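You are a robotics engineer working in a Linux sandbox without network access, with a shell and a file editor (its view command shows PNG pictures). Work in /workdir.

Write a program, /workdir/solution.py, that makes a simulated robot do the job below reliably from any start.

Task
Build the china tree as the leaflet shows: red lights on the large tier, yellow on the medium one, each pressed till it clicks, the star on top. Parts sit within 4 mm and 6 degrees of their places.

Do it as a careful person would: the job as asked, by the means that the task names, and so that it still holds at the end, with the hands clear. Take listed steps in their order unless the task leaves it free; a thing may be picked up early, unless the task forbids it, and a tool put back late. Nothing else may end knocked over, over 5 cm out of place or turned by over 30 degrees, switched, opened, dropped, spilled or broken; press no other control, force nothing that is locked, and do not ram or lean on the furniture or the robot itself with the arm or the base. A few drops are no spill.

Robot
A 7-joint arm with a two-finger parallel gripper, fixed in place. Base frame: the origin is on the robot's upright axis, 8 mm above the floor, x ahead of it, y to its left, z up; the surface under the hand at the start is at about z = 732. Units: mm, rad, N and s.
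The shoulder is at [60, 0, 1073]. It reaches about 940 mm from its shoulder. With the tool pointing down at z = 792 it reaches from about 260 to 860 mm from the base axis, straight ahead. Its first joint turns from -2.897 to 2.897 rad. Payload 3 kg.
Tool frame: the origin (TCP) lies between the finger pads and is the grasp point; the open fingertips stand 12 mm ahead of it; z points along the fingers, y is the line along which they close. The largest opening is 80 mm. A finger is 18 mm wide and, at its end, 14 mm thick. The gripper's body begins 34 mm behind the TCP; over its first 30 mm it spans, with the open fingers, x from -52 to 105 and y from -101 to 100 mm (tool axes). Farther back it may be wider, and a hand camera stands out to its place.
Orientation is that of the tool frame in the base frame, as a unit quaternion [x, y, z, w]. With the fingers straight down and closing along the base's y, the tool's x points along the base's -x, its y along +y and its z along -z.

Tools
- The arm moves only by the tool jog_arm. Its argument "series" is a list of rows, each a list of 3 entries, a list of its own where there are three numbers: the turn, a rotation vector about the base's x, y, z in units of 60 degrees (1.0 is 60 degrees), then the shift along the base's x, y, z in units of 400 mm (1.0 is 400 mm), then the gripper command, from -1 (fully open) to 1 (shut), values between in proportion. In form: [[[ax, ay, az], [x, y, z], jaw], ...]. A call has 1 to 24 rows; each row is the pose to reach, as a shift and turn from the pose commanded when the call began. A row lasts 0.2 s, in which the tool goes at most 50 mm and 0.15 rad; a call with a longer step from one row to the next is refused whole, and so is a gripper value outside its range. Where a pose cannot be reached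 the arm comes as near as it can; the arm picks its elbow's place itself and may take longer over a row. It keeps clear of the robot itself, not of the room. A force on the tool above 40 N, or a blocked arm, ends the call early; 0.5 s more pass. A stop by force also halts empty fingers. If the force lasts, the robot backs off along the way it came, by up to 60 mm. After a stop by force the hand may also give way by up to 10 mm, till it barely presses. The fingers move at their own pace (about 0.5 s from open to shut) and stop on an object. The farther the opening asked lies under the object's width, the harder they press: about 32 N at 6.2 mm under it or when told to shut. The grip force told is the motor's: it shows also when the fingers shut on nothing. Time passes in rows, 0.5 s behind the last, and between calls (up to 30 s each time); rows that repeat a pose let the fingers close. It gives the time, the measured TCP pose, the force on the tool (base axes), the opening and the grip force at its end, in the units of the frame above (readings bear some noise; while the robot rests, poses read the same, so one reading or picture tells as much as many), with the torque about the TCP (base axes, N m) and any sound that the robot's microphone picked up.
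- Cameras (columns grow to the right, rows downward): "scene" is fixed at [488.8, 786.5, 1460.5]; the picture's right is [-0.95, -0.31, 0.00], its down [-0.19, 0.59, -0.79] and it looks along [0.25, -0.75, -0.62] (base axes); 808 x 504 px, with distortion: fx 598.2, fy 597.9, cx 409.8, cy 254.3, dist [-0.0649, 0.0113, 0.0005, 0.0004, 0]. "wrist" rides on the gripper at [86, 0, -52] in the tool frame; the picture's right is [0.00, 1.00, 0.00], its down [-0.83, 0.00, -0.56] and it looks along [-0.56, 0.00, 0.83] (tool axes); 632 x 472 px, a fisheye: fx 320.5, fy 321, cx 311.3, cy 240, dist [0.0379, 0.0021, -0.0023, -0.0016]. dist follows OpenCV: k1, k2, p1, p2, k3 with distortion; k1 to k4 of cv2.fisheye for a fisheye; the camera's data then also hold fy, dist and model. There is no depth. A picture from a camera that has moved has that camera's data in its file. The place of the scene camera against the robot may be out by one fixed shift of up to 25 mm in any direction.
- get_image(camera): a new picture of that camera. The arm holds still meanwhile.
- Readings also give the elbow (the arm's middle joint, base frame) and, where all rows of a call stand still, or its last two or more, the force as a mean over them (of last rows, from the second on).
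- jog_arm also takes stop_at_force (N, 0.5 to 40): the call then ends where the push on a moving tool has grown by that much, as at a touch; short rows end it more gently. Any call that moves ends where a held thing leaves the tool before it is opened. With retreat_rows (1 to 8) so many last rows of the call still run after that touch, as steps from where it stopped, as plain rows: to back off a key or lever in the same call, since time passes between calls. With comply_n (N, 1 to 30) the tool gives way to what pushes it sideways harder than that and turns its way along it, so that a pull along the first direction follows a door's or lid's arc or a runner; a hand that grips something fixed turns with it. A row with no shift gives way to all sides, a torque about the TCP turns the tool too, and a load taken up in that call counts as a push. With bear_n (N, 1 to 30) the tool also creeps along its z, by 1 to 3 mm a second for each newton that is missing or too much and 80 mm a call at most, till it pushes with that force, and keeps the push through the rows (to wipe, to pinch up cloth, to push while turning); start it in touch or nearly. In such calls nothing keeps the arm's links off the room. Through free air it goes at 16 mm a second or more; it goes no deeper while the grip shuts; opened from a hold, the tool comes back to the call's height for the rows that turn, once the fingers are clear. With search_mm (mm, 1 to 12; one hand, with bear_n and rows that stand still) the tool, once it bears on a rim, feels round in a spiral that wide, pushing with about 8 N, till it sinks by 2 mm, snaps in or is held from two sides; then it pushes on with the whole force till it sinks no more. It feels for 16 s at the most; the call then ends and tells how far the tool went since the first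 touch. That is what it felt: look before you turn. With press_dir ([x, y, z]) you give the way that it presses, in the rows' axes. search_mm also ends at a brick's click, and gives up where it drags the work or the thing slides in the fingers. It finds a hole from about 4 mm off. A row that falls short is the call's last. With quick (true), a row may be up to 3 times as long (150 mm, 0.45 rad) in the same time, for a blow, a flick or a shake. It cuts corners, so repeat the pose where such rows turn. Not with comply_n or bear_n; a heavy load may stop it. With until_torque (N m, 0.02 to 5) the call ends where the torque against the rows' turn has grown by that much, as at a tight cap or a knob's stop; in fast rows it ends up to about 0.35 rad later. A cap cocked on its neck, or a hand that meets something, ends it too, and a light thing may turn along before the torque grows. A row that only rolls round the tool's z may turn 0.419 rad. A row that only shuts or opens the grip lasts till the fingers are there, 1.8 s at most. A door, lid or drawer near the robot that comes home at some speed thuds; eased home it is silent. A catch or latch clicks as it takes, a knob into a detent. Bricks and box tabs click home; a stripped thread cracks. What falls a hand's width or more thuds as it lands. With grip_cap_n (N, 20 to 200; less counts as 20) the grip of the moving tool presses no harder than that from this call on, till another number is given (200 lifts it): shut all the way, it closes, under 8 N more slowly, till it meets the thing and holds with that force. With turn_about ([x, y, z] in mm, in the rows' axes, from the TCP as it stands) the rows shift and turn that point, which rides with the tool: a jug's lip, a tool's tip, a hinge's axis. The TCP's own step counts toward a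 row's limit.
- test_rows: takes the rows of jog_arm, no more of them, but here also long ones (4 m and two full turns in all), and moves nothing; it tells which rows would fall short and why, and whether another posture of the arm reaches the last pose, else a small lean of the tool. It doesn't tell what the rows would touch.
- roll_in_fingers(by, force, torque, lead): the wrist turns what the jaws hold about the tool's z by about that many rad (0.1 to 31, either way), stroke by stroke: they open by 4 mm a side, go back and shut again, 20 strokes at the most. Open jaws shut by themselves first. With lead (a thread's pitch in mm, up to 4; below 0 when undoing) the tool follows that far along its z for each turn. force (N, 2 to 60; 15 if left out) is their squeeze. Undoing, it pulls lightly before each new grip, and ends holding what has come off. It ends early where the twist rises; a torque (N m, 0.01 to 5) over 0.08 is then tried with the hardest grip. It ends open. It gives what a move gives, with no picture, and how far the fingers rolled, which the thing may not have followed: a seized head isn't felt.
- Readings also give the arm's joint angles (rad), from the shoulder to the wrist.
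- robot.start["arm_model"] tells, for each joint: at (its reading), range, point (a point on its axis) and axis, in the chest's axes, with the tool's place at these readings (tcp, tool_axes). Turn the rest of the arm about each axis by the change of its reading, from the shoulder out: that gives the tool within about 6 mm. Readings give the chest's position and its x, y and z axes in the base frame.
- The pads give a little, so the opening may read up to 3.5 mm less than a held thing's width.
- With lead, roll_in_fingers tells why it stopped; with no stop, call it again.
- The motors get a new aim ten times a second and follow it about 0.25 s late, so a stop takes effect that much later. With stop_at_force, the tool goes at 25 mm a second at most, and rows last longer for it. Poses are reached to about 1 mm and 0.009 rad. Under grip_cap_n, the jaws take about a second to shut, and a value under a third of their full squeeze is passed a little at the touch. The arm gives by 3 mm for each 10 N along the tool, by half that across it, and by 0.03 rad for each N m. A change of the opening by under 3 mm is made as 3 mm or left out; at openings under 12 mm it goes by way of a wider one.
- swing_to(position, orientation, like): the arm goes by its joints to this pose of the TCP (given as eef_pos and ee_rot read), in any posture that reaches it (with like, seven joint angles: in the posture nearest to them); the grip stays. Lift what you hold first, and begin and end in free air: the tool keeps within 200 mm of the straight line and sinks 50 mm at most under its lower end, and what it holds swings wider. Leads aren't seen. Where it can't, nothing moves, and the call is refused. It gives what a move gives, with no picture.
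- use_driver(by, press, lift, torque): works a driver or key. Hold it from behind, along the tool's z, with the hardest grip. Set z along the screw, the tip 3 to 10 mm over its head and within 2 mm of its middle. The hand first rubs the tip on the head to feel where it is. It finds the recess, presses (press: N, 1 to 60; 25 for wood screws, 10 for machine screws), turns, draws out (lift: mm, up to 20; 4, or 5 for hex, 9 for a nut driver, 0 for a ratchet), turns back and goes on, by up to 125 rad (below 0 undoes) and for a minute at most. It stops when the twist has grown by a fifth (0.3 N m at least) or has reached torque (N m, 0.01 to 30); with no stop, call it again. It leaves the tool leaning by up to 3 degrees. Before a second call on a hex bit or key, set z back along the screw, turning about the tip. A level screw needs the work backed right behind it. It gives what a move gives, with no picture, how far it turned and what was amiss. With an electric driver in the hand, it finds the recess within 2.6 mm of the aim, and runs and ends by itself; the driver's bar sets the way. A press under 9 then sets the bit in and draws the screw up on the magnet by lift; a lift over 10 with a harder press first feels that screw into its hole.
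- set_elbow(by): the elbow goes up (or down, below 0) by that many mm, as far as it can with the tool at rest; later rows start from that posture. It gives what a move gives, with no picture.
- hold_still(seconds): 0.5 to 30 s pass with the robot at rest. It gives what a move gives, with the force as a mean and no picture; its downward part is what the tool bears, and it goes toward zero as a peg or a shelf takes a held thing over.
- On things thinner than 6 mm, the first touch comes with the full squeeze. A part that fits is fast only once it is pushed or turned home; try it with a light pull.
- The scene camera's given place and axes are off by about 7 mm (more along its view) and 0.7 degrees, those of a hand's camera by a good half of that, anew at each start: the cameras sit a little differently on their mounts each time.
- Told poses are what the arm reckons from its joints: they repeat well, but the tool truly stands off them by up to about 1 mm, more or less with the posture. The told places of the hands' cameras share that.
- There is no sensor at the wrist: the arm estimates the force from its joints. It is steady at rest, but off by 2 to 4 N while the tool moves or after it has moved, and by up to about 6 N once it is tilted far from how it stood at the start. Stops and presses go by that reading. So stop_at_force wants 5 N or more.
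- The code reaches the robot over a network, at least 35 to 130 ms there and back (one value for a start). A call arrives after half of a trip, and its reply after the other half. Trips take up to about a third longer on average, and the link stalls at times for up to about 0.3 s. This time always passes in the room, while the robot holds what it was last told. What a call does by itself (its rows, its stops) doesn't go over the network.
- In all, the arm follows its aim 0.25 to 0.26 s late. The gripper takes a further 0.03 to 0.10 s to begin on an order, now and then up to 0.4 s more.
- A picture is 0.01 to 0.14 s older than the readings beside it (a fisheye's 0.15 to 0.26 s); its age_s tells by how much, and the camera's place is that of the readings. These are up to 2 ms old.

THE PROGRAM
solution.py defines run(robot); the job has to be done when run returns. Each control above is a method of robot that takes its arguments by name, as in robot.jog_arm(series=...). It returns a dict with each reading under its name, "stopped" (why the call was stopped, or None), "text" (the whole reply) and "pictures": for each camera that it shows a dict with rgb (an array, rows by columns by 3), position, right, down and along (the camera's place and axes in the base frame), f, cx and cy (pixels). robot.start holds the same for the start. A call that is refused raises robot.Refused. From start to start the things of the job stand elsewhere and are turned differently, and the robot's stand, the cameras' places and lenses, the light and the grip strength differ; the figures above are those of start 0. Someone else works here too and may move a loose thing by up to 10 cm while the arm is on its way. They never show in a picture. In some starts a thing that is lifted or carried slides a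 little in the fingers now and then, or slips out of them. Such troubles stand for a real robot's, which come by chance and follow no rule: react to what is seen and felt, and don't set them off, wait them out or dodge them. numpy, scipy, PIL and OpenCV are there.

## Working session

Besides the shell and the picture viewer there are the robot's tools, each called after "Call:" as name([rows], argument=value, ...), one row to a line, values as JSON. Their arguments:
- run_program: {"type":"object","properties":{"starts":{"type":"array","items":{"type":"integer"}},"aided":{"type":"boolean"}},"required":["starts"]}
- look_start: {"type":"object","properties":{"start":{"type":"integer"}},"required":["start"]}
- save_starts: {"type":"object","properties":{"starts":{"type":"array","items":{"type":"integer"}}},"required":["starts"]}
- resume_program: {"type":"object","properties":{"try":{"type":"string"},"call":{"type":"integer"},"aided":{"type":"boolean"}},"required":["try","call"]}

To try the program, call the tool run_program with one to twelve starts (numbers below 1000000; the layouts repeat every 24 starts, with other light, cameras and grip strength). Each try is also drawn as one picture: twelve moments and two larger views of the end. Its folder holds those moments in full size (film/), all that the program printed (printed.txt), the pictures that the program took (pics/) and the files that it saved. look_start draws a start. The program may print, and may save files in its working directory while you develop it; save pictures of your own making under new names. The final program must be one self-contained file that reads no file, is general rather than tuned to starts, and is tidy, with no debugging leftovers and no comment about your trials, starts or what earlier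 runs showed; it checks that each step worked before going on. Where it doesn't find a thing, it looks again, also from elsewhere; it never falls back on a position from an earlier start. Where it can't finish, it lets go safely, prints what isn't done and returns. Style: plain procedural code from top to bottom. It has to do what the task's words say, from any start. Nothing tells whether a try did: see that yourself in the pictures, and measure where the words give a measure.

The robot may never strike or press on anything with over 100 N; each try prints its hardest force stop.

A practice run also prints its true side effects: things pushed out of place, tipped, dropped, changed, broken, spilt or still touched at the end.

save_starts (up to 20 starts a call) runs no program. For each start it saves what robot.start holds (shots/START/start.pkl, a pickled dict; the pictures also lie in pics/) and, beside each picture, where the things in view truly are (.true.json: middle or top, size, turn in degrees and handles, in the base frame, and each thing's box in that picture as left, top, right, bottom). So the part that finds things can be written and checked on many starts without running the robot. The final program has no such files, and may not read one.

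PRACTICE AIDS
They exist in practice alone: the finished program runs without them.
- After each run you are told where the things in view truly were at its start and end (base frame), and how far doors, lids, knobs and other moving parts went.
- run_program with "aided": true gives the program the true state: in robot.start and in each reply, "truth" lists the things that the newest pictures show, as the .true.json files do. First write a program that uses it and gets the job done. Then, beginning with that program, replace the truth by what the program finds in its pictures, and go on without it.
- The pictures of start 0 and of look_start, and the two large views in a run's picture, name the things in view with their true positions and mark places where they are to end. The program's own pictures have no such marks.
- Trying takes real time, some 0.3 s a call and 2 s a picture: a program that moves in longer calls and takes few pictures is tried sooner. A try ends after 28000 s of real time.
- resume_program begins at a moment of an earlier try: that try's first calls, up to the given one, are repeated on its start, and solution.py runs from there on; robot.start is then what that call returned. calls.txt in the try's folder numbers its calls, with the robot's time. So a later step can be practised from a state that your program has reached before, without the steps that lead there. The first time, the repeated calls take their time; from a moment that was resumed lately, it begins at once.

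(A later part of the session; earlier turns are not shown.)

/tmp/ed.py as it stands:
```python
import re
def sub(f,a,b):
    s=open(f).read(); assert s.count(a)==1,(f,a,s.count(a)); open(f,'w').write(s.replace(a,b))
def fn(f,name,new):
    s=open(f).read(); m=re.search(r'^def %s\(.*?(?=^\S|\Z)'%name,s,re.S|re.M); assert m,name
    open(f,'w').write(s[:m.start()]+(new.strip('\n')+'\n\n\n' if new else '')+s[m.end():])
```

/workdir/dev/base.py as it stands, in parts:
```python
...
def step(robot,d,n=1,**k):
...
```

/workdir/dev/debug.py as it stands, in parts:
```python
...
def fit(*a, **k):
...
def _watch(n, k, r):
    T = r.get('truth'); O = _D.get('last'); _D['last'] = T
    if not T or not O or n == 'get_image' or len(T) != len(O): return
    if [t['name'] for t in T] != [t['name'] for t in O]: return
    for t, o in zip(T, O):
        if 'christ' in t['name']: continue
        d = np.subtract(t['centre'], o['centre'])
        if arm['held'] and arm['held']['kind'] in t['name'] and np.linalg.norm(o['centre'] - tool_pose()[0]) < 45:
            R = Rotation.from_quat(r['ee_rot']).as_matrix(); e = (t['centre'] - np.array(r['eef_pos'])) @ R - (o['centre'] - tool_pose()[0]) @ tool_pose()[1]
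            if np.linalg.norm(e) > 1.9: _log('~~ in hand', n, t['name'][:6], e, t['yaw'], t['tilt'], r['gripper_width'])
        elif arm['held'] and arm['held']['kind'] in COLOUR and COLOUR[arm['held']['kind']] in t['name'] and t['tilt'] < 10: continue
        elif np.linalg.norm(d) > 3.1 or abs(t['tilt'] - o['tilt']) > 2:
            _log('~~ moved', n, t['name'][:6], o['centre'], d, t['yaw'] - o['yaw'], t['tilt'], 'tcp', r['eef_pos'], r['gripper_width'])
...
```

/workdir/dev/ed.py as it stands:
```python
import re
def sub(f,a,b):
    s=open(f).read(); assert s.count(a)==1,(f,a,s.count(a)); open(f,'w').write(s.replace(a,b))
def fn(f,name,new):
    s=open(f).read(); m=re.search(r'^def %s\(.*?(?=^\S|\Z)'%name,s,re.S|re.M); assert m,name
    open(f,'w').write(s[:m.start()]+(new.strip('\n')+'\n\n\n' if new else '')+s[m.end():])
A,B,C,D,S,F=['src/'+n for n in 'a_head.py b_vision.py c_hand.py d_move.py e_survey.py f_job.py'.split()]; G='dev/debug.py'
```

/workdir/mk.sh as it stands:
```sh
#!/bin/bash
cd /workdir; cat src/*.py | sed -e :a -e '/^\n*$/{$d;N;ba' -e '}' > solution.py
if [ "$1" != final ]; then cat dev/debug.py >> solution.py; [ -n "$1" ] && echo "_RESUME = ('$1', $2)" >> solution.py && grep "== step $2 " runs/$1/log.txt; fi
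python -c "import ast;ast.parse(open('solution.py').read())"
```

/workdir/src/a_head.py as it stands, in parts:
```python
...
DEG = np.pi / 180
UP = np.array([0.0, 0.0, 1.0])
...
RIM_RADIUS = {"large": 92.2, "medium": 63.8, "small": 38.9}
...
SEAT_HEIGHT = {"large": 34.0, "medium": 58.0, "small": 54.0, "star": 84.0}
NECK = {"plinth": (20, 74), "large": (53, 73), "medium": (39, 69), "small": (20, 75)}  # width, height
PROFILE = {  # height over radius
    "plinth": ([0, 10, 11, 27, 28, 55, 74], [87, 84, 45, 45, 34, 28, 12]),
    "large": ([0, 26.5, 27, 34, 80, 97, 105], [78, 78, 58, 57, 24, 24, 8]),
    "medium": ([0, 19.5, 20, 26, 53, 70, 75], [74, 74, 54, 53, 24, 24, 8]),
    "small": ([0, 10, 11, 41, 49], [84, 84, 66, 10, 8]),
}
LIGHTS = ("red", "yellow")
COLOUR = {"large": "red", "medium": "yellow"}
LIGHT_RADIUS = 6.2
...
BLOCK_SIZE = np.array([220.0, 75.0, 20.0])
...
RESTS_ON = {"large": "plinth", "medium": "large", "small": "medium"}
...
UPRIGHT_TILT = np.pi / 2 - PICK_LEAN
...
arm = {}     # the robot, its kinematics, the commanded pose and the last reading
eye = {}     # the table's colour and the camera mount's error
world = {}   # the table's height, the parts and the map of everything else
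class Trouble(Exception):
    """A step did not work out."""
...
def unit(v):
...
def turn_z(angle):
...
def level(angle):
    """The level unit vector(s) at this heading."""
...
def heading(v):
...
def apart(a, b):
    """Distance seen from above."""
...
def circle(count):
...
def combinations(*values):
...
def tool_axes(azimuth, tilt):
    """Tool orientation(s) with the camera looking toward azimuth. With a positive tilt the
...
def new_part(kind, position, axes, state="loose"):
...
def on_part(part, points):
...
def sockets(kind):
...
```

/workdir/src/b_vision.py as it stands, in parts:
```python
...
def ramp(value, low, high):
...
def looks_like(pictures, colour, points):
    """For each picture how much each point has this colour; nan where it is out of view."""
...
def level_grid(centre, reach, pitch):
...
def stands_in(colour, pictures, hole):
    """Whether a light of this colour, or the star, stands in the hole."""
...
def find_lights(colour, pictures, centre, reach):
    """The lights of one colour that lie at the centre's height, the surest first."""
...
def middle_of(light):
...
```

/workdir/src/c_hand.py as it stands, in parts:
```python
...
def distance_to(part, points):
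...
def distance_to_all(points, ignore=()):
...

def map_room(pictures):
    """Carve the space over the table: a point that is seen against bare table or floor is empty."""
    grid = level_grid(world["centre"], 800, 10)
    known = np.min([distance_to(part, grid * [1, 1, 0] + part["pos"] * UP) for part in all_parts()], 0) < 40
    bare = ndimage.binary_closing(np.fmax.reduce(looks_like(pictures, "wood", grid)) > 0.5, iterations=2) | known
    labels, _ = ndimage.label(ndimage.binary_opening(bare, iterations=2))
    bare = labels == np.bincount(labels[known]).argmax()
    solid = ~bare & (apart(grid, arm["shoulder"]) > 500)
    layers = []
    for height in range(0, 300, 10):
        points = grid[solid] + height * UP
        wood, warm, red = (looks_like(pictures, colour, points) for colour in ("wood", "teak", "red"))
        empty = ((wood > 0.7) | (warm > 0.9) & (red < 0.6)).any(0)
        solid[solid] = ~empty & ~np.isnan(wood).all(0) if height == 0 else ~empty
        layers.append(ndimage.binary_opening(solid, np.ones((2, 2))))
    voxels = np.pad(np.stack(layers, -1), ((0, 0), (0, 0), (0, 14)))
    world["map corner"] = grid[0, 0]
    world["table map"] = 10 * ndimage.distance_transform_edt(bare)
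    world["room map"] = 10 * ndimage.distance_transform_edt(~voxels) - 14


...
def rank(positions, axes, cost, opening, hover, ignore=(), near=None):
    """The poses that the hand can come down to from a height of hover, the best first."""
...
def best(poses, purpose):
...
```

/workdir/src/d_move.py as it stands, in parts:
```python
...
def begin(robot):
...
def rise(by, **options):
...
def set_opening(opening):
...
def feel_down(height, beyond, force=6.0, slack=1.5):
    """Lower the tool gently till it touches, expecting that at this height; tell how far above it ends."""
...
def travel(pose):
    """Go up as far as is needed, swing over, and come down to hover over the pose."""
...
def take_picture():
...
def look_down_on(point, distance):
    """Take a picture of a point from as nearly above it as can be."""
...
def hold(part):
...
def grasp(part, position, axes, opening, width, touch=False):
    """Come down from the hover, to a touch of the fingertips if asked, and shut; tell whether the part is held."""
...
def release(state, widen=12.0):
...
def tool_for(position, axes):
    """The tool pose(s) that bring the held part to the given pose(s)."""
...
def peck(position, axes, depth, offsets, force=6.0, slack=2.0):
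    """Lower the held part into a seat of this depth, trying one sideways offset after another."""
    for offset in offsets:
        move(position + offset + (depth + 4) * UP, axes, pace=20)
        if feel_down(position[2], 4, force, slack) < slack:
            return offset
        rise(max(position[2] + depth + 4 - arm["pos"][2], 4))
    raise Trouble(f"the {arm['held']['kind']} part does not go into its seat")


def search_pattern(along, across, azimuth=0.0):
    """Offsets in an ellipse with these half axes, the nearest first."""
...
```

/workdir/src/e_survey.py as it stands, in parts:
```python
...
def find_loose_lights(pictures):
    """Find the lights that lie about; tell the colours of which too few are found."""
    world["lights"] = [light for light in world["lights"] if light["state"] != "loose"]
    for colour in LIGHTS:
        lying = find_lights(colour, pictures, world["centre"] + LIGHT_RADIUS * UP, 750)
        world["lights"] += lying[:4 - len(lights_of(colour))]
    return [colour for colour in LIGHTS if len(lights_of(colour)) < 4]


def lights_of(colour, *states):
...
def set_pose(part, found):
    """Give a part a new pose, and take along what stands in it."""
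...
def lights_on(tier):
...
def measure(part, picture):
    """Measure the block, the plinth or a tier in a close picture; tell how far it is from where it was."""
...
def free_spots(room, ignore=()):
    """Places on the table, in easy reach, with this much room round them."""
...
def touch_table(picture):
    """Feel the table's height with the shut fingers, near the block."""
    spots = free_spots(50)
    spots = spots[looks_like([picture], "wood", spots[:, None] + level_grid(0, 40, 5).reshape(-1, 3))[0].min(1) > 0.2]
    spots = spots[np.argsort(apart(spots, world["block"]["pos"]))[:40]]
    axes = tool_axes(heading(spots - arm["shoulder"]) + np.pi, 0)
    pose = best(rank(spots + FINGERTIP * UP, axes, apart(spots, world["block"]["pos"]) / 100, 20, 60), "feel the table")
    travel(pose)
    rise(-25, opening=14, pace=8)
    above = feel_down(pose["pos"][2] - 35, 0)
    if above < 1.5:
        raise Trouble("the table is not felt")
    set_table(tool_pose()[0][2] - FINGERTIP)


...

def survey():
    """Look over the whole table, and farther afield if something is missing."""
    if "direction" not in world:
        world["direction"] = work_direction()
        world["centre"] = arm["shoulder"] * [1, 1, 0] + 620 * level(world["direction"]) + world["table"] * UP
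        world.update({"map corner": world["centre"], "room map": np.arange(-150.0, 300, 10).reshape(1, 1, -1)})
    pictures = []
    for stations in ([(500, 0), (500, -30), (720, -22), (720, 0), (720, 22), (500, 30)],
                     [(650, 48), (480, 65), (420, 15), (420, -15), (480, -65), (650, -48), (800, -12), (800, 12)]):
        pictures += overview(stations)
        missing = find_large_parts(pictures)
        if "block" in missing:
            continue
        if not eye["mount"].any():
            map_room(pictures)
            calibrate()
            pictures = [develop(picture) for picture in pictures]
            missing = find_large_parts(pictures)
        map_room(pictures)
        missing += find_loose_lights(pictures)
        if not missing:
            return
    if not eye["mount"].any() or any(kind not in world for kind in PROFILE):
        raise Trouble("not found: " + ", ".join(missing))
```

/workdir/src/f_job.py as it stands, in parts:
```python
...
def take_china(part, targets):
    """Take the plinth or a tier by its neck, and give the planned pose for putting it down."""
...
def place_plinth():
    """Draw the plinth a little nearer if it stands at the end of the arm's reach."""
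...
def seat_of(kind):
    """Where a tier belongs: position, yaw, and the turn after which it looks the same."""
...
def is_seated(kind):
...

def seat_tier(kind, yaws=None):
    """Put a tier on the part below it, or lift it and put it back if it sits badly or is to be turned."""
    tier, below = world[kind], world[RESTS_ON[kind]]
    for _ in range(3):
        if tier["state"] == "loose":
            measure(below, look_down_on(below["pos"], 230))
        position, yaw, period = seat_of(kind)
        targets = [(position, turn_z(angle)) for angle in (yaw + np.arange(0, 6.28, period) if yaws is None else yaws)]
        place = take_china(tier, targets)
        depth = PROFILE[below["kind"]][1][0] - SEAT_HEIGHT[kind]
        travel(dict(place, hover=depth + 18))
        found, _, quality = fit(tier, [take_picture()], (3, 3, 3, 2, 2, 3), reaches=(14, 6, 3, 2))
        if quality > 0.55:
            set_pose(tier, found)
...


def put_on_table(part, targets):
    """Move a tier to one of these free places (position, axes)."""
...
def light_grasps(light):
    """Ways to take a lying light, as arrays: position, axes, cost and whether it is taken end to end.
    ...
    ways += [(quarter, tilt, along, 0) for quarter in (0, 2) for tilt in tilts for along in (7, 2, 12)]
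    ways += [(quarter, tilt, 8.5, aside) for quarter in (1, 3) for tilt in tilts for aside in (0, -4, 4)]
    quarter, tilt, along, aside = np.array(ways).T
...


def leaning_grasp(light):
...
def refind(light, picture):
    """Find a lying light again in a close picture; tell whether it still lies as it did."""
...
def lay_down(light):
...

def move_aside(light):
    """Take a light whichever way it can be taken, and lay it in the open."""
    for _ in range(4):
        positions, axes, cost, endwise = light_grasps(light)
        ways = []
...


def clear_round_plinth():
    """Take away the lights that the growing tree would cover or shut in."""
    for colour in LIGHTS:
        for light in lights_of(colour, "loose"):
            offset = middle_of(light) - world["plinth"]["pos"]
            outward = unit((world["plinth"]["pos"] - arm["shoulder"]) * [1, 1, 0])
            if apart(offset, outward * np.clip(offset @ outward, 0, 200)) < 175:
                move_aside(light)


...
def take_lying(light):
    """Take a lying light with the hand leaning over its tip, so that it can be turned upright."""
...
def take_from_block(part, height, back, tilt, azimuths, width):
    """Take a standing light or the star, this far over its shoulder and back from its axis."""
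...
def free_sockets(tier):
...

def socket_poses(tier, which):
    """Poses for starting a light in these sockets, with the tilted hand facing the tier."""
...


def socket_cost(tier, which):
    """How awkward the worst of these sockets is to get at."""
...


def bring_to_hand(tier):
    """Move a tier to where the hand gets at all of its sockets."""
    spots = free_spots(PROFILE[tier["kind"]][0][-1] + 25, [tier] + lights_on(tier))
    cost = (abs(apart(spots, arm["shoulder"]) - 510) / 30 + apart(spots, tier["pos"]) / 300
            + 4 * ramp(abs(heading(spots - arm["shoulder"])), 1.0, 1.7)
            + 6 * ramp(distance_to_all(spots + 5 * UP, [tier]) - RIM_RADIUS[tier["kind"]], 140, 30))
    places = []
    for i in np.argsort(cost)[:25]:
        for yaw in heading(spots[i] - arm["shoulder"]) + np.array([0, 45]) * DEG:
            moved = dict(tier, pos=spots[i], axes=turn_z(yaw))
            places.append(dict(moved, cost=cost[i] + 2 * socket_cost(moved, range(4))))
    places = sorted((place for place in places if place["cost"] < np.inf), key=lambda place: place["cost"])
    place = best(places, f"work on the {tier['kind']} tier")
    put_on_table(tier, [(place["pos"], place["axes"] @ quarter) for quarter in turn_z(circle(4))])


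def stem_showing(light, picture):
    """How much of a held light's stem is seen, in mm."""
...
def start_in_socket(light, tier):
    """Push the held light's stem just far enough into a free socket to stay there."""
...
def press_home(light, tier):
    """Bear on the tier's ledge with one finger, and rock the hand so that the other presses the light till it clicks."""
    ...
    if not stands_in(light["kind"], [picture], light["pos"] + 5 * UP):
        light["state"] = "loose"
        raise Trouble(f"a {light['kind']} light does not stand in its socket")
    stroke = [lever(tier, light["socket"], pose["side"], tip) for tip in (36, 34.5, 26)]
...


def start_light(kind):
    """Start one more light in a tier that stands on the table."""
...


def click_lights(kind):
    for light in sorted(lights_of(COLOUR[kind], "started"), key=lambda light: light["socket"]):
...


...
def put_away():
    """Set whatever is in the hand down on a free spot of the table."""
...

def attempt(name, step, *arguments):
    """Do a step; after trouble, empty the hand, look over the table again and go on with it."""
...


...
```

```bash
cd /workdir && cat > /tmp/p.py <<'E'
exec(open('dev/ed.py').read())
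sub(A,'"small": (20, 75)','"small": (20, 81)')
fn(F,'socket_poses','''
def socket_poses(tier, which, ignore=()):
    """The best pose for starting a light in each of these sockets, with the tilted hand facing the tier.
    The most awkward socket comes first; there are no poses unless all of them are reached."""
    socket, bearing = combinations(which, np.arange(-75, 76, 7.5) * DEG)
    holes = on_part(tier, sockets(tier["kind"])[socket])
    azimuth = heading(tier["pos"] - holes) + bearing
    poses = {}
    for pose in rank(holes - 8.7 * level(azimuth) + 19 * UP, tool_axes(azimuth, UPRIGHT_TILT), bearing ** 2, 22, 95,
                     ignore, near=np.array([0, 0, 0, 2, 0, 0.7, -0.8])):
        poses.setdefault(socket[pose["index"]], dict(pose, socket=socket[pose["index"]], azimuth=azimuth[pose["index"]]))
    return list(poses.values())[::-1] if len(poses) == len(which) else []
''')
fn(F,'socket_cost','')
fn(F,'bring_to_hand','''
def bring_to_hand(tier):
    """Move a tier to a place on the table where the hand gets at all of its sockets."""
    spots = free_spots(PROFILE[tier["kind"]][0][-1] + 25, [tier] + lights_on(tier))
    cost = (abs(apart(spots, arm["shoulder"]) - 510) / 20 + apart(spots, tier["pos"]) / 300
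            + 4 * ramp(abs(heading(spots - arm["shoulder"])), 1.0, 1.7)
            + 6 * ramp(distance_to_all(spots + 5 * UP, [tier] + lights_on(tier)) - RIM_RADIUS[tier["kind"]], 140, 30))
    before, places = dict(tier), []
    for i in np.argsort(cost)[:30]:
        for yaw in heading(spots[i] - arm["shoulder"]) + np.array([0, 45]) * DEG:
            set_pose(tier, {"pos": spots[i], "axes": turn_z(yaw)})
            poses = socket_poses(tier, range(4), lights_on(tier))
            places += [dict(tier, cost=cost[i] + 2 * pose["cost"]) for pose in poses[:1]]
    set_pose(tier, before)
    place = best(sorted(places, key=lambda place: place["cost"]), f"work on the {tier['kind']} tier")
    put_on_table(tier, [(place["pos"], place["axes"] @ quarter) for quarter in turn_z(circle(4))])
''')
fn(F,'start_light','''
def start_light(tier):
    """Start one more light in a tier while that stands on the table."""
    colour, poses = COLOUR[tier["kind"]], socket_poses(tier, free_sockets(tier))
    if tier["state"] != "loose" or not poses or poses[0]["cost"] > 8.5 and not lights_on(tier):
        bring_to_hand(tier)
    lights = lights_of(colour, "standing") or sorted(lights_of(colour, "loose"), key=lambda light: not leaning_grasp(light))
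    if not lights:
        raise Trouble(f"a {colour} light is missing")
    if lights[0]["state"] == "standing":
        take_from_block(lights[0], 16.5, 7, UPRIGHT_TILT, circle(24), 2 * LIGHT_RADIUS)
    else:
        take_lying(lights[0])
    start_in_socket(lights[0], tier)
''')
fn(F,'click_lights','')
sub(F,'''        light["state"] = "loose"
        raise Trouble(f"a {light['kind']} light does not stand''','''        raise Trouble(f"a {light['kind']} light does not stand''')
sub(F,'''                move_aside(light)


def check_held''','''                if ways_to_take(light):
                    move_aside(light)


def check_held''')
fn(F,'move_aside','''
def ways_to_take(light):
    positions, axes, cost, endwise = light_grasps(light)
    ways = []
    for group, opening, extra in ((~endwise, 24, 0), (~endwise, 17, 1.5), (endwise, 46, 0)):
        ways += [dict(pose, index=np.flatnonzero(group)[pose["index"]], opening=opening)
                 for pose in rank(positions[group], axes[group], cost[group] + extra, opening, 85, [light])]
    return sorted(ways, key=lambda way: way["cost"])


def move_aside(light):
    """Take a light whichever way it can be taken, and lay it in the open."""
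    for _ in range(4):
        pose = best(ways_to_take(light), f"take a {light['kind']} light")
        travel(pose)
        if refind(light, take_picture()):
            positions, axes, _, endwise = light_grasps(light)
            way = pose["index"]
            if grasp(light, positions[way], axes[way], pose["opening"], 37 if endwise[way] else 12.4, touch=True):
                return lay_down(light)
    raise Trouble(f"a {light['kind']} light cannot be taken")
''')
fn(F,'clear_round_plinth','''
def clear_round_plinth():
    """Take away the lights that the growing tree would cover or shut in."""
    outward = unit((world["plinth"]["pos"] - arm["shoulder"]) * [1, 1, 0])
    for light in lights_of("yellow", "loose"):
        offset = middle_of(light) - world["plinth"]["pos"]
        if apart(offset, outward * np.clip(offset @ outward, 0, 200)) < 175 and ways_to_take(light):
            move_aside(light)
''')
sub(F,'for aside in (0, -4, 4)','for aside in (0, -3, 3, -5.5, 5.5)')
fn(F,'seat_tier','''
def seat_tier(tier):
    """Put a tier on the part below it, or lift it and put it back if it sits badly."""
    kind = tier["kind"]
    below = world[RESTS_ON[kind]]
    if tier["state"] == "loose":
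        measure(below, look_down_on(below["pos"], 230))
    position, yaw, period = seat_of(kind)
    targets = [(position, turn_z(angle)) for angle in yaw + np.arange(0, 6.28, period)]
    place = take_china(tier, targets)
    depth = PROFILE[below["kind"]][1][0] - SEAT_HEIGHT[kind]
    travel(dict(place, hover=depth + 18))
    found, _, quality = fit(tier, [take_picture()], (3, 3, 3, 2, 2, 3), reaches=(14, 6, 3, 2))
    if quality > 0.55:
        set_pose(tier, found)
        hold(tier)
    peck(*tool_for(*targets[place["index"]]), depth, search_pattern(3.5, 3.5), force=9)
    release("fitted", 20)
    below["state"] = "fitted"
    rise(70, pace=25)
    set_opening(80)
    measure(tier, take_picture())
''')
sub(D,'''        if feel_down(position[2], 4, force, slack) < slack:
            return offset
        rise(max(position[2] + depth + 4 - arm["pos"][2], 4))
''','''        above = feel_down(position[2], 12, force, slack)
        if -7 < above < slack:
            return
        rise(max(position[2] + depth + 4 - arm["pos"][2], 4), pace=15)
        if not 0 < above < depth + 3:
            break
''')
s=open(F).read(); i=s.index('def attempt(')
open(F,'w').write(s[:i]+'''def add_tier(kind):
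    """Put a tier on the tree and click its lights home; what is already done is passed over."""
    tier = world[kind]
    while kind in COLOUR and free_sockets(tier):
        start_light(tier)
    if world["plinth"]["state"] == "loose":
        clear_round_plinth()
        place_plinth()
    for _ in range(4):
        if not is_seated(kind):
            seat_tier(tier)
            continue
        for light in sorted(lights_on(tier), key=lambda light: light["socket"]):
            if light["state"] == "started":
                press_home(light, tier)
        inspect(tier)
        if kind in COLOUR and free_sockets(tier):
            raise Trouble(f"a {COLOUR[kind]} light has come out")
        if is_seated(kind):
            return
    raise Trouble(f"the {kind} tier does not sit well")


def attempt(name, step, *arguments):
    """Do a step; after trouble, empty the hand, look over the table again and go on with it."""
    troubles = []
    while len(troubles) < 9 and troubles[-4:] != 4 * troubles[-1:] or not troubles:
        try:
            if troubles:
                put_away()
                if step is not survey:
                    survey()
            step(*arguments)
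            return True
        except (Trouble, arm["robot"].Refused) as trouble:
            print(f"{name}: {trouble}")
            troubles.append(str(trouble))
    return False


def withdraw():
    """Set down whatever is still held, and take the open hand clear of the work."""
    with suppress(Trouble, arm["robot"].Refused):
        put_away()
    with suppress(Trouble, arm["robot"].Refused):
        if arm["held"]:
            feel_down(world["table"], 0, slack=np.inf)
            release("loose")
        rise(np.clip(world["table"] + 380 - arm["pos"][2], 20, 150), pace=20)


def run(robot):
    begin(robot)
    steps = [("finding the parts", survey),
             ("the large tier with the red lights", add_tier, "large"),
             ("the medium tier with the yellow lights", add_tier, "medium"),
             ("the small tier", add_tier, "small"),
             ("the star", fit_star)]
    while steps and attempt(*steps[0]):
        steps.pop(0)
    withdraw()
    print("Not done: " + ", ".join(step[0] for step in steps) if steps else "The tree is built.")
''')
sub(S,'''    spots = spots[looks_like([picture], "wood", spots[:, None] + level_grid(0, 40, 5).reshape(-1, 3))[0].min(1) > 0.2]
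''','''    patches = spots[:, None] + level_grid(0, 40, 4).reshape(-1, 3)
    spots = spots[sum(looks_like([picture], colour, patches)[0] for colour in LIGHTS).max(1) < 0.7]
''')
sub(S,'''def survey():''','''def inspect(tier):
    """Measure a tier from above, and see in which of its sockets lights stand."""
    picture = look_down_on(tier["pos"], 230)
    measure(tier, picture)
    if tier["kind"] not in COLOUR:
        return
    colour, known = COLOUR[tier["kind"]], {light["socket"]: light["state"] for light in lights_on(tier)}
    world["lights"] = [light for light in world["lights"] if light.get("holder") != tier["kind"]]
    for socket, hole in enumerate(on_part(tier, sockets(tier["kind"]))):
        if stands_in(colour, [picture], hole + 3 * UP):
            light = new_part(colour, hole, np.eye(3), known.get(socket, "started"))
            world["lights"].append(dict(light, holder=tier["kind"], socket=socket))


def survey():''')
sub(S,'''        map_room(pictures)
        missing += find_loose''','''        map_room(pictures)
        for kind, colour in COLOUR.items():
            if lights_of(colour, "started"):
                inspect(world[kind])
        missing += find_loose''')
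sub(S,'''        world["lights"] += lying[:4''','''        lying += [light for light in find_lights(colour, pictures, block["pos"] + (BLOCK_SIZE[2] + LIGHT_RADIUS) * UP, 140)
                  if distance_to(block, middle_of(light)) < LIGHT_RADIUS + 0.5
                  and all(apart(middle_of(light), middle_of(other)) > 25 for other in lying + world["lights"] + [world["star"]])]
        world["lights"] += lying[:4''')
sub(S,'''tell the colours of which too few are found."""
''','''tell the colours of which too few are found."""
    block = world["block"]
''')
sub(G,"        elif np.linalg.norm(d) > 3.1 or abs(t['tilt'] - o['tilt']) > 2:","        elif np.linalg.norm(d) > 7 or abs(t['tilt'] - o['tilt']) > 4:")
E
python /tmp/p.py && ./mk.sh
```

```text
(no output)
```

Call:
run_program(starts=[2,4,7,8,9,12,15,16], aided=true)

```text
start 2: the program ran to its end; ended at 936 s after 652 calls; force stops 1, the hardest at 40 N; side effects: none; picture: runs/032_start2/film.png
truly, at the start (base frame, mm): china tree plinth middle [244.0, 488.0, 778.0], turned 122.0 degrees; large tree tier middle [150.0, 767.0, 773.0], turned -132.0 degrees; medium tree tier middle [625.0, 656.0, 771.0], turned 137.0 degrees; small tree tier middle [762.0, 350.0, 776.0], turned -72.0 degrees; tree star middle [557.0, 295.0, 775.0], turned -48.0 degrees; red tree light middle [263.0, 284.0, 741.0], turned -73.0 degrees; red tree light middle [313.0, 314.0, 741.0], turned 28.0 degrees; red tree light middle [605.0, 506.0, 741.0], turned 117.0 degrees; red tree light middle [402.0, 538.0, 741.0], turned -47.0 degrees; yellow tree light middle [457.0, 551.0, 741.0], turned 55.0 degrees; yellow tree light middle [614.0, 374.0, 741.0], turned -31.0 degrees; yellow tree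 light middle [397.0, 328.0, 741.0], turned 89.0 degrees; yellow tree light middle [467.0, 279.0, 741.0], turned -66.0 degrees
truly, at the end (base frame, mm): china tree plinth middle [244.0, 488.0, 778.0], turned 122.0 degrees; large tree tier middle [244.0, 488.0, 807.0], turned 160.0 degrees; medium tree tier middle [244.0, 488.0, 863.0], turned 160.0 degrees; small tree tier middle [762.0, 350.0, 776.0], turned -72.0 degrees; tree star middle [557.0, 295.0, 775.0], turned -48.0 degrees; red tree light middle [324.0, 525.0, 802.0], turned -28.0 degrees; red tree light middle [207.0, 569.0, 802.0], turned 61.0 degrees; red tree light middle [163.0, 451.0, 802.0], turned -80.0 degrees; red tree light middle [281.0, 407.0, 801.0], turned -140.0 degrees; yellow tree light middle [186.0, 510.0, 864.0], turned 76.0 degrees; yellow tree light middle [223.0, 430.0, 864.0], turned -109.0 degrees; yellow tree light middle [302.0, 467.0, 865.0], turned -81.0 degrees; yellow tree light middle [266.0, 546.0, 859.0], turned 78.0 degrees; drilled teak block middle [503.0, 357.0, 744.0], turned -48.0 degrees
the medium tier with the yellow lights: the hand was held up (stopped in row 7: the force on the tool passed its limit at 40 N (the readings are from after the stop); the commanded pose is now the measured one)
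the medium tier with the yellow lights: a yellow light does not click
the medium tier with the yellow lights: a yellow light does not click
the medium tier with the yellow lights: a yellow light does not click
the medium tier with the yellow lights: a yellow light does not click
Not done: the medium tier with the yellow lights, the small tier, the star

start 4: the program ran to its end; ended at 845 s after 598 calls; force stops 0; side effects: none; picture: runs/032_start4/film.png
truly, at the start (base frame, mm): china tree plinth middle [705.0, 135.0, 778.0], turned 174.0 degrees; large tree tier middle [679.0, 463.0, 774.0], turned 50.0 degrees; medium tree tier middle [707.0, -97.0, 772.0], turned 84.0 degrees; small tree tier middle [713.0, -255.0, 777.0], turned -95.0 degrees; tree star middle [554.0, -169.0, 775.0], turned -94.0 degrees; red tree light middle [419.0, -136.0, 741.0], turned 170.0 degrees; red tree light middle [541.0, 180.0, 741.0], turned -87.0 degrees; red tree light middle [574.0, -272.0, 741.0], turned 85.0 degrees; red tree light middle [626.0, -276.0, 741.0], turned -60.0 degrees; yellow tree light middle [799.0, 19.0, 741.0], turned 41.0 degrees; yellow tree light middle [485.0, -266.0, 741.0], turned -123.0 degrees; yellow tree light middle [368.0, 20.0, 741.0], turned 0.0 degrees; yellow tree light middle [574.0, 147.0, 741.0], turned -83.0 degrees
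truly, at the end (base frame, mm): china tree plinth middle [705.0, 135.0, 778.0], turned 174.0 degrees; large tree tier middle [705.0, 136.0, 808.0], turned 102.0 degrees; medium tree tier middle [706.0, 136.0, 864.0], turned 102.0 degrees; small tree tier middle [707.0, 137.0, 923.0], turned -78.0 degrees; tree star middle [707.0, 136.0, 985.0], turned -78.0 degrees; red tree light middle [780.0, 87.0, 802.0], turned -78.0 degrees; red tree light middle [657.0, 61.0, 802.0], turned -49.0 degrees; red tree light middle [754.0, 210.0, 802.0], turned 80.0 degrees; red tree light middle [631.0, 184.0, 802.0], turned 73.0 degrees; yellow tree light middle [693.0, 197.0, 860.0], turned 26.0 degrees; yellow tree light middle [718.0, 76.0, 860.0], turned -85.0 degrees; yellow tree light middle [766.0, 149.0, 860.0], turned 14.0 degrees; yellow tree light middle [645.0, 124.0, 860.0], turned 177.0 degrees; china tree leaflet middle [980.0, 298.0, 867.0], turned -97.0 degrees
The tree is built.

start 7: the program ran to its end; ended at 832 s after 599 calls; force stops 0; side effects: none; picture: runs/032_start7/film.png
truly, at the start (base frame, mm): china tree plinth middle [607.0, 207.0, 779.0], turned -85.0 degrees; large tree tier middle [614.0, 443.0, 774.0], turned -79.0 degrees; medium tree tier middle [838.0, 125.0, 772.0], turned -114.0 degrees; small tree tier middle [799.0, -102.0, 777.0], turned 130.0 degrees; tree star middle [579.0, -96.0, 776.0], turned -86.0 degrees; red tree light middle [423.0, 35.0, 741.0], turned 76.0 degrees; red tree light middle [407.0, -38.0, 741.0], turned 11.0 degrees; red tree light middle [707.0, -205.0, 741.0], turned -57.0 degrees; red tree light middle [433.0, -96.0, 741.0], turned 101.0 degrees; yellow tree light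 middle [488.0, -50.0, 741.0], turned 39.0 degrees; yellow tree light middle [499.0, 164.0, 741.0], turned 108.0 degrees; yellow tree light middle [489.0, 15.0, 741.0], turned 69.0 degrees; yellow tree light middle [703.0, 55.0, 741.0], turned -73.0 degrees; drilled teak block middle [573.0, -14.0, 745.0], turned -86.0 degrees
truly, at the end (base frame, mm): china tree plinth middle [607.0, 207.0, 779.0], turned -85.0 degrees; large tree tier middle [606.0, 207.0, 808.0], turned -69.0 degrees; medium tree tier middle [606.0, 207.0, 864.0], turned -69.0 degrees; small tree tier middle [606.0, 206.0, 923.0], turned 156.0 degrees; tree star middle [606.0, 206.0, 986.0], turned -69.0 degrees; red tree light middle [570.0, 126.0, 802.0], turned -130.0 degrees; red tree light middle [642.0, 289.0, 802.0], turned 21.0 degrees; red tree light middle [688.0, 171.0, 802.0], turned 38.0 degrees; red tree light middle [525.0, 243.0, 802.0], turned 119.0 degrees; yellow tree light middle [664.0, 229.0, 860.0], turned 65.0 degrees; yellow tree light middle [584.0, 265.0, 860.0], turned 26.0 degrees; yellow tree light middle [548.0, 185.0, 860.0], turned -171.0 degrees; yellow tree light middle [629.0, 149.0, 860.0], turned -112.0 degrees; drilled teak block middle [573.0, -14.0, 745.0], turned -86.0 degrees
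the large tier with the red lights: a red light cannot be taken
The tree is built.

start 8: the program ran to its end; ended at 1038 s after 719 calls; force stops 1, the hardest at 40 N; side effects: none; picture: runs/032_start8/film.png
truly, at the start (base frame, mm): china tree plinth middle [482.0, 673.0, 780.0], turned 37.0 degrees; large tree tier middle [179.0, 794.0, 776.0], turned 143.0 degrees; medium tree tier middle [625.0, 558.0, 774.0], turned -38.0 degrees; small tree tier middle [777.0, 473.0, 779.0], turned 129.0 degrees; tree star middle [615.0, 374.0, 777.0], turned -38.0 degrees; red tree light middle [330.0, 632.0, 743.0], turned 106.0 degrees; red tree light middle [300.0, 471.0, 743.0], turned 174.0 degrees; red tree light middle [237.0, 557.0, 743.0], turned 25.0 degrees; red tree light middle [353.0, 548.0, 743.0], turned 144.0 degrees; yellow tree light middle [385.0, 491.0, 743.0], turned 19.0 degrees; yellow tree light middle [425.0, 242.0, 743.0], turned -61.0 degrees; yellow tree light middle [529.0, 317.0, 743.0], turned 137.0 degrees; yellow tree light middle [354.0, 400.0, 743.0], turned -100.0 degrees
truly, at the end (base frame, mm): china tree plinth middle [460.0, 636.0, 780.0], turned 37.0 degrees; large tree tier middle [460.0, 635.0, 810.0], turned -31.0 degrees; medium tree tier middle [460.0, 635.0, 866.0], turned -121.0 degrees; small tree tier middle [462.0, 635.0, 925.0], turned 150.0 degrees; tree star middle [462.0, 635.0, 987.0], turned -30.0 degrees; red tree light middle [482.0, 549.0, 804.0], turned -105.0 degrees; red tree light middle [547.0, 657.0, 805.0], turned -7.0 degrees; red tree light middle [438.0, 722.0, 805.0], turned 74.0 degrees; red tree light middle [374.0, 613.0, 804.0], turned -137.0 degrees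; yellow tree light middle [429.0, 582.0, 862.0], turned -47.0 degrees; yellow tree light middle [492.0, 688.0, 862.0], turned 105.0 degrees; yellow tree light middle [514.0, 603.0, 862.0], turned 23.0 degrees; yellow tree light middle [407.0, 667.0, 862.0], turned 67.0 degrees; drilled teak block middle [551.0, 424.0, 747.0], turned -38.0 degrees
the large tier with the red lights: a red light does not click
the large tier with the red lights: the hand was held up (stopped in row 6: the force on the tool passed its limit at 40 N (the readings are from after the stop); the commanded pose is now the measured one)
the large tier with the red lights: a red light does not click
the large tier with the red lights: a red light does not click
The tree is built.

start 9: the program ran to its end; ended at 978 s after 679 calls; force stops 1, the hardest at 40 N; side effects: none; picture: runs/032_start9/film.png
truly, at the start (base frame, mm): china tree plinth middle [415.0, 604.0, 788.0], turned -48.0 degrees; large tree tier middle [200.0, 764.0, 783.0], turned -43.0 degrees; medium tree tier middle [633.0, 448.0, 781.0], turned -45.0 degrees; small tree tier middle [388.0, 248.0, 786.0], turned -76.0 degrees; tree star middle [564.0, 256.0, 784.0], turned -50.0 degrees; red tree light middle [748.0, 269.0, 750.0], turned 92.0 degrees; red tree light middle [618.0, 271.0, 750.0], turned 47.0 degrees; red tree light middle [687.0, 321.0, 750.0], turned 137.0 degrees; red tree light middle [369.0, 469.0, 750.0], turned 89.0 degrees; yellow tree light middle [515.0, 144.0, 750.0], turned 52.0 degrees; yellow tree light middle [581.0, 622.0, 750.0], turned 165.0 degrees; yellow tree light middle [661.0, 202.0, 750.0], turned -112.0 degrees; yellow tree light middle [409.0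, 414.0, 750.0], turned 61.0 degrees; drilled teak block middle [512.0, 319.0, 754.0], turned -50.0 degrees
truly, at the end (base frame, mm): china tree plinth middle [415.0, 604.0, 788.0], turned -48.0 degrees; large tree tier middle [414.0, 603.0, 817.0], turned -120.0 degrees; medium tree tier middle [414.0, 602.0, 873.0], turned -30.0 degrees; small tree tier middle [388.0, 248.0, 786.0], turned -76.0 degrees; tree star middle [564.0, 256.0, 784.0], turned -50.0 degrees; red tree light middle [391.0, 689.0, 811.0], turned 120.0 degrees; red tree light middle [500.0, 626.0, 811.0], turned 90.0 degrees; red tree light middle [437.0, 517.0, 811.0], turned -29.0 degrees; red tree light middle [328.0, 580.0, 811.0], turned 179.0 degrees; yellow tree light middle [467.0, 571.0, 874.0], turned 23.0 degrees; yellow tree light middle [383.0, 548.0, 869.0], turned -48.0 degrees; yellow tree light middle [360.0, 633.0, 869.0], turned 120.0 degrees; yellow tree light middle [445.0, 655.0, 869.0], turned 91.0 degrees; china tree leaflet middle [559.0, 904.0, 877.0], turned -49.0 degrees; drilled teak block middle [512.0, 319.0, 754.0], turned -50.0 degrees
the medium tier with the yellow lights: the hand was held up (stopped in row 6: the force on the tool passed its limit at 40 N (the readings are from after the stop); the commanded pose is now the measured one)
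the medium tier with the yellow lights: a yellow light does not click
the medium tier with the yellow lights: a yellow light does not click
the medium tier with the yellow lights: a yellow light does not click
the medium tier with the yellow lights: a yellow light does not click
Not done: the medium tier with the yellow lights, the small tier, the star

start 12: the program ran to its end; ended at 361 s after 257 calls; force stops 0; side effects: none; picture: runs/032_start12/film.png
truly, at the start (base frame, mm): china tree plinth middle [693.0, 271.0, 782.0], turned -92.0 degrees; large tree tier middle [719.0, 592.0, 777.0], turned 122.0 degrees; medium tree tier middle [755.0, 88.0, 775.0], turned -98.0 degrees; small tree tier middle [829.0, -88.0, 780.0], turned 96.0 degrees; tree star middle [584.0, -22.0, 779.0], turned -92.0 degrees; red tree light middle [540.0, 12.0, 744.0], turned 172.0 degrees; red tree light middle [350.0, 123.0, 744.0], turned 177.0 degrees; red tree light middle [652.0, -106.0, 744.0], turned 88.0 degrees; red tree light middle [647.0, 72.0, 744.0], turned 79.0 degrees; yellow tree light middle [751.0, 385.0, 744.0], turned 24.0 degrees; yellow tree light middle [691.0, 402.0, 744.0], turned 98.0 degrees; yellow tree light middle [503.0, 168.0, 744.0], turned -12.0 degrees; yellow tree light middle [585.0, 331.0, 744.0], turned -119.0 degrees
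truly, at the end (base frame, mm): china tree plinth middle [693.0, 271.0, 782.0], turned -92.0 degrees; large tree tier middle [423.0, 367.0, 777.0], turned 1.0 degrees; medium tree tier middle [755.0, 88.0, 775.0], turned -98.0 degrees; small tree tier middle [829.0, -88.0, 780.0], turned 96.0 degrees; tree star middle [584.0, -22.0, 779.0], turned -92.0 degrees; red tree light middle [540.0, 12.0, 744.0], turned 172.0 degrees; red tree light middle [350.0, 123.0, 744.0], turned 177.0 degrees; red tree light middle [361.0, 303.0, 776.0], turned 1.0 degrees; red tree light middle [358.0, 428.0, 776.0], turned 150.0 degrees; yellow tree light middle [751.0, 385.0, 744.0], turned 24.0 degrees; yellow tree light middle [691.0, 402.0, 744.0], turned 98.0 degrees; yellow tree light middle [503.0, 168.0, 744.0], turned -12.0 degrees; yellow tree light middle [585.0, 331.0, 744.0], turned -119.0 degrees
the large tier with the red lights: no room or reach to take a red light
the large tier with the red lights: no room or reach to take a red light
the large tier with the red lights: the red part slipped out of the fingers
the large tier with the red lights: no room or reach to take a red light
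the large tier with the red lights: no room or reach to take a red light
the large tier with the red lights: no room or reach to take a red light
the large tier with the red lights: no room or reach to take a red light
Not done: the large tier with the red lights, the medium tier with the yellow lights, the small tier, the star

start 15: the program ran to its end; ended at 858 s after 598 calls; force stops 1, the hardest at 40 N; side effects: none; picture: runs/032_start15/film.png
truly, at the start (base frame, mm): china tree plinth middle [607.0, 373.0, 788.0], turned -84.0 degrees; large tree tier middle [576.0, 634.0, 783.0], turned -135.0 degrees; medium tree tier middle [871.0, 262.0, 781.0], turned 159.0 degrees; small tree tier middle [837.0, 69.0, 786.0], turned -53.0 degrees; tree star middle [563.0, 73.0, 785.0], turned -86.0 degrees; red tree light middle [436.0, 73.0, 750.0], turned 3.0 degrees; red tree light middle [579.0, 127.0, 773.0], turned -101.0 degrees; red tree light middle [466.0, 403.0, 750.0], turned 76.0 degrees; red tree light middle [714.0, 128.0, 750.0], turned -170.0 degrees; yellow tree light middle [729.0, 413.0, 750.0], turned 167.0 degrees; yellow tree light middle [496.0, 301.0, 750.0], turned -165.0 degrees; yellow tree light middle [425.0, 371.0, 750.0], turned -82.0 degrees; yellow tree light middle [567.0, -2.0, 750.0], turned 67.0 degrees
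truly, at the end (base frame, mm): large tree tier middle [607.0, 374.0, 817.0], turned -146.0 degrees; medium tree tier middle [607.0, 374.0, 873.0], turned 34.0 degrees; small tree tier middle [608.0, 374.0, 932.0], turned -11.0 degrees; tree star middle [608.0, 374.0, 995.0], turned -56.0 degrees; red tree light middle [694.0, 357.0, 811.0], turned 36.0 degrees; red tree light middle [519.0, 391.0, 811.0], turned 11.0 degrees; red tree light middle [590.0, 287.0, 811.0], turned -26.0 degrees; red tree light middle [624.0, 461.0, 811.0], turned 78.0 degrees; yellow tree light middle [572.0, 426.0, 869.0], turned 134.0 degrees; yellow tree light middle [556.0, 339.0, 869.0], turned -162.0 degrees; yellow tree light middle [659.0, 409.0, 869.0], turned -100.0 degrees; yellow tree light middle [642.0, 323.0, 869.0], turned -100.0 degrees; drilled teak block middle [557.0, 155.0, 754.0], turned -86.0 degrees
The tree is built.

start 16: the program ran to its end; ended at 655 s after 438 calls; force stops 1, the hardest at 40 N; side effects: none; picture: runs/032_start16/film.png
truly, at the start (base frame, mm): china tree plinth middle [586.0, 120.0, 784.0], turned 87.0 degrees; large tree tier middle [622.0, 341.0, 779.0], turned 176.0 degrees; medium tree tier middle [713.0, -109.0, 777.0], turned 86.0 degrees; small tree tier middle [701.0, -271.0, 782.0], turned -104.0 degrees; tree star middle [566.0, -223.0, 780.0], turned -96.0 degrees; red tree light middle [371.0, -100.0, 746.0], turned 52.0 degrees; red tree light middle [719.0, 155.0, 746.0], turned -87.0 degrees; red tree light middle [616.0, -12.0, 746.0], turned 56.0 degrees; red tree light middle [861.0, -52.0, 746.0], turned -81.0 degrees; yellow tree light middle [486.0, -200.0, 746.0], turned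 -139.0 degrees; yellow tree light middle [660.0, -358.0, 746.0], turned 36.0 degrees; yellow tree light middle [530.0, 14.0, 746.0], turned -120.0 degrees; yellow tree light middle [941.0, -50.0, 746.0], turned -125.0 degrees
truly, at the end (base frame, mm): china tree plinth middle [587.0, 120.0, 784.0], turned 87.0 degrees; large tree tier middle [587.0, 121.0, 813.0], turned -167.0 degrees; medium tree tier middle [428.0, 364.0, 777.0], turned 136.0 degrees; small tree tier middle [701.0, -271.0, 782.0], turned -104.0 degrees; tree star middle [566.0, -223.0, 780.0], turned -96.0 degrees; red tree light middle [512.0, 168.0, 807.0], turned 108.0 degrees; red tree light middle [663.0, 73.0, 807.0], turned 28.0 degrees; red tree light middle [540.0, 45.0, 807.0], turned 43.0 degrees; red tree light middle [635.0, 196.0, 807.0], turned -21.0 degrees; yellow tree light middle [384.0, 318.0, 778.0], turned -106.0 degrees; yellow tree light middle [660.0, -358.0, 746.0], turned 36.0 degrees; yellow tree light middle [383.0, 407.0, 778.0], turned 85.0 degrees; yellow tree light middle [941.0, -50.0, 746.0], turned -125.0 degrees
the medium tier with the yellow lights: no room or reach to take a yellow light
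the medium tier with the yellow lights: no room or reach to take a yellow light
the medium tier with the yellow lights: no room or reach to take a yellow light
the medium tier with the yellow lights: no room or reach to take a yellow light
Not done: the medium tier with the yellow lights, the small tier, the star
```

```bash
cd /workdir; for s in 2 8 9 15 16; do echo "--- $s"; grep -B7 -m1 'passed its limit' runs/032_start$s/log.txt | grep -v -e ' pic ' | sed 's/  */ /g' | cut -c1-150; done; echo; grep -B9 -m1 'does not click' runs/032_start2/log.txt | grep -v -e ' pic ' | sed 's/  */ /g' | cut -c1-150;  grep -B14 -m1 'does not click' runs/032_start8/log.txt | grep -v -e ' pic ' | sed 's/  */ /g' | cut -c1-150
```

```text
--- 2
 487 press_home yellow@[266.5 546.5 850.3]/58.3/0.4 medium@[244.6 488.3 825.9]/69.4/0.4
 488 travel pose[250. 502.8 894.9] q[1.2 0.1 0. 2.3 0. 0.6 1.6] c0.4 -> None 
 490 measure medium@[244.1 488.1 826.1]/69.5/0.4 -> 0.58 q0.85 true[ 0.1 -0.3 -0.1] y160.0 t0
 492 feel_down 895.14 4 -> 0.56 
 493 * None [249.6, 502.5, 894.8] [3.1, 1.2, 22.6] 79.4 med863/0 yel864/0 yel865/1 yel864/0
 494 * snap stopped in row 7: the force on [250.3, 504.1, 891.8] [1.5, -1.7, 3.8] 79.9 med863/0 yel864/0 yel865/1 yel860/0
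 494 !! press_home yellow@[266.5 546.5 850.3]/58.3/0.4 medium@[244.6 488.3 825.9]/69.4/0.4 Trouble('the hand was held up (stopped in row 7: the force 
--- 8
 293 measure large@[460.3 637.3 770.8]/-170.0/0.3 -> 1.66 q0.83 true[-1.2 -0.3 0.2] y-35.0 t0
 295 feel_down 842.12 4 -> 0.08 
 296 * None [449.2, 698.6, 841.2] [5.3, 6.0, 15.8] 39.0 lar809/0 red809/1
 297 * None [448.4, 697.6, 839.2] [6.0, 8.0, 16.3] 38.9 lar809/0 red807/2
 298 * None [447.0, 697.3, 843.7] [2.9, 10.8, 16.4] 38.4 lar810/0 red807/1
 299 * None stopped in row 6: the force on [445.8, 696.7, 841.1] [1.3, 1.5, 4.7] 39.6 lar810/0 red807/1
 299 !! press_home red@[442.5 724.6 794. ]/0.0/0.3 large@[459.6 636.9 770.5]/-168.9/0.3 Trouble('the hand was held up (stopped in row 6: the force on 
--- 9
 514 press_home yellow@[382.5 549.4 859.4]/-15.8/0.3 medium@[413.8 603.5 835.6]/59.9/0.3
 516 travel pose[406. 590.1 904.7] q[ 1. 0.6 -0. 1.6 -0. 1.1 -1.6] c0.4 -> None 
 518 measure medium@[413.3 603.1 835.3]/59.8/0.1 -> 0.69 q0.85 true[0.7 0. 0.7] y-30.0 t0
 520 feel_down 904.35 4 -> 0.65 
 521 * None [405.3, 589.3, 903.2] [2.6, 2.3, 16.3] 80.0 med873/0 yel874/0 yel874/0 yel869/0
 522 * snap stopped in row 6: the force on [405.2, 589.0, 901.2] [2.1, -0.3, 0.0] 79.6 med873/0 yel874/0 yel869/0 yel869/1
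 522 !! press_home yellow@[382.5 549.4 859.4]/-15.8/0.3 medium@[413.8 603.5 835.6]/59.9/0.3 Trouble('the hand was held up (stopped in row 6: the force
--- 15
--- 16

 523 * None [250.0, 504.0, 891.7] [2.0, -1.0, 24.6] 79.9 med863/0 yel864/0 yel865/1 yel859/0
 524 * None [249.6, 502.5, 894.6] [1.5, 0.0, 20.7] 79.4 med863/0 yel864/0 yel865/1 yel859/0
 525 * None [249.9, 503.6, 891.7] [-0.1, -4.1, 23.9] 79.4 med863/0 yel864/0 yel865/1 yel860/0
 526 * None [249.6, 502.4, 894.6] [3.2, 0.9, 24.3] 79.1 med863/0 yel864/0 yel865/1 yel860/0
 527 * None [249.8, 503.3, 891.7] [1.0, -4.5, 27.8] 79.7 med863/0 yel864/0 yel865/1 yel860/0
 528 * None [249.5, 502.6, 894.5] [0.2, 3.1, 22.0] 79.4 med863/0 yel864/0 yel865/1 yel860/0
 529 * None [250.0, 503.4, 891.6] [2.7, -3.7, 28.8] 79.7 med863/0 yel864/0 yel865/1 yel860/0
 530 * None [249.6, 502.3, 894.4] [4.3, 0.2, 23.8] 79.1 med863/0 yel864/0 yel865/1 yel860/0
 531 * None [249.9, 503.4, 891.6] [1.2, -4.7, 26.4] 79.4 med863/0 yel864/0 yel865/1 yel860/1
 533 !! press_home yellow@[266. 546.9 849.5]/0.0/0.0 medium@[244.1 488.4 825.6]/69.4/0.2 Trouble('a yellow light does not click')
 237 travel pose[521. 652. 842.1] q[ 1. 1.1 -0. 0.9 -0. 1.2 -0.8] c3.1 -> None 
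 239 measure large@[460.8 637.2 771. ]/-167.2/0.1 -> 1.15 q0.82 true[0.1 0.7 0. ] y-33.0 t0
 241 feel_down 842.32 4 -> -0.32 
 242 * None [521.1, 650.0, 841.4] [2.6, 4.9, 16.2] 38.4 lar809/0 red809/1
 243 * None [520.9, 649.2, 838.7] [2.5, 7.0, 16.2] 38.4 lar809/0 red806/2
 244 * None [520.4, 648.0, 843.1] [7.7, 8.8, 13.3] 37.8 lar810/0 red806/1
 245 * None [520.9, 647.1, 838.9] [4.2, 2.5, 18.7] 38.6 lar809/0 red805/1
 246 * None [520.7, 646.9, 843.1] [6.2, 2.0, 18.2] 38.0 lar810/0 red806/1
 247 * None [521.5, 647.1, 838.6] [6.0, 3.6, 20.6] 38.3 lar809/0 red805/2
 248 * None [520.8, 646.7, 843.0] [7.5, 2.4, 17.0] 38.0 lar809/0 red805/2
 249 * None [521.7, 646.7, 838.6] [6.5, 6.2, 18.2] 38.1 lar809/0 red805/2
 250 * None [521.1, 646.3, 842.9] [6.0, 1.1, 18.1] 38.0 lar809/0 red805/2
 251 * None [522.1, 646.3, 838.6] [6.2, 6.5, 18.1] 38.1 lar809/0 red805/2
 253 !! press_home red@[547.4 657.9 794.7]/-4.1/0.2 large@[460.2 638.2 770.8]/-167.2/0.2 Trouble('a red light does not click')
```

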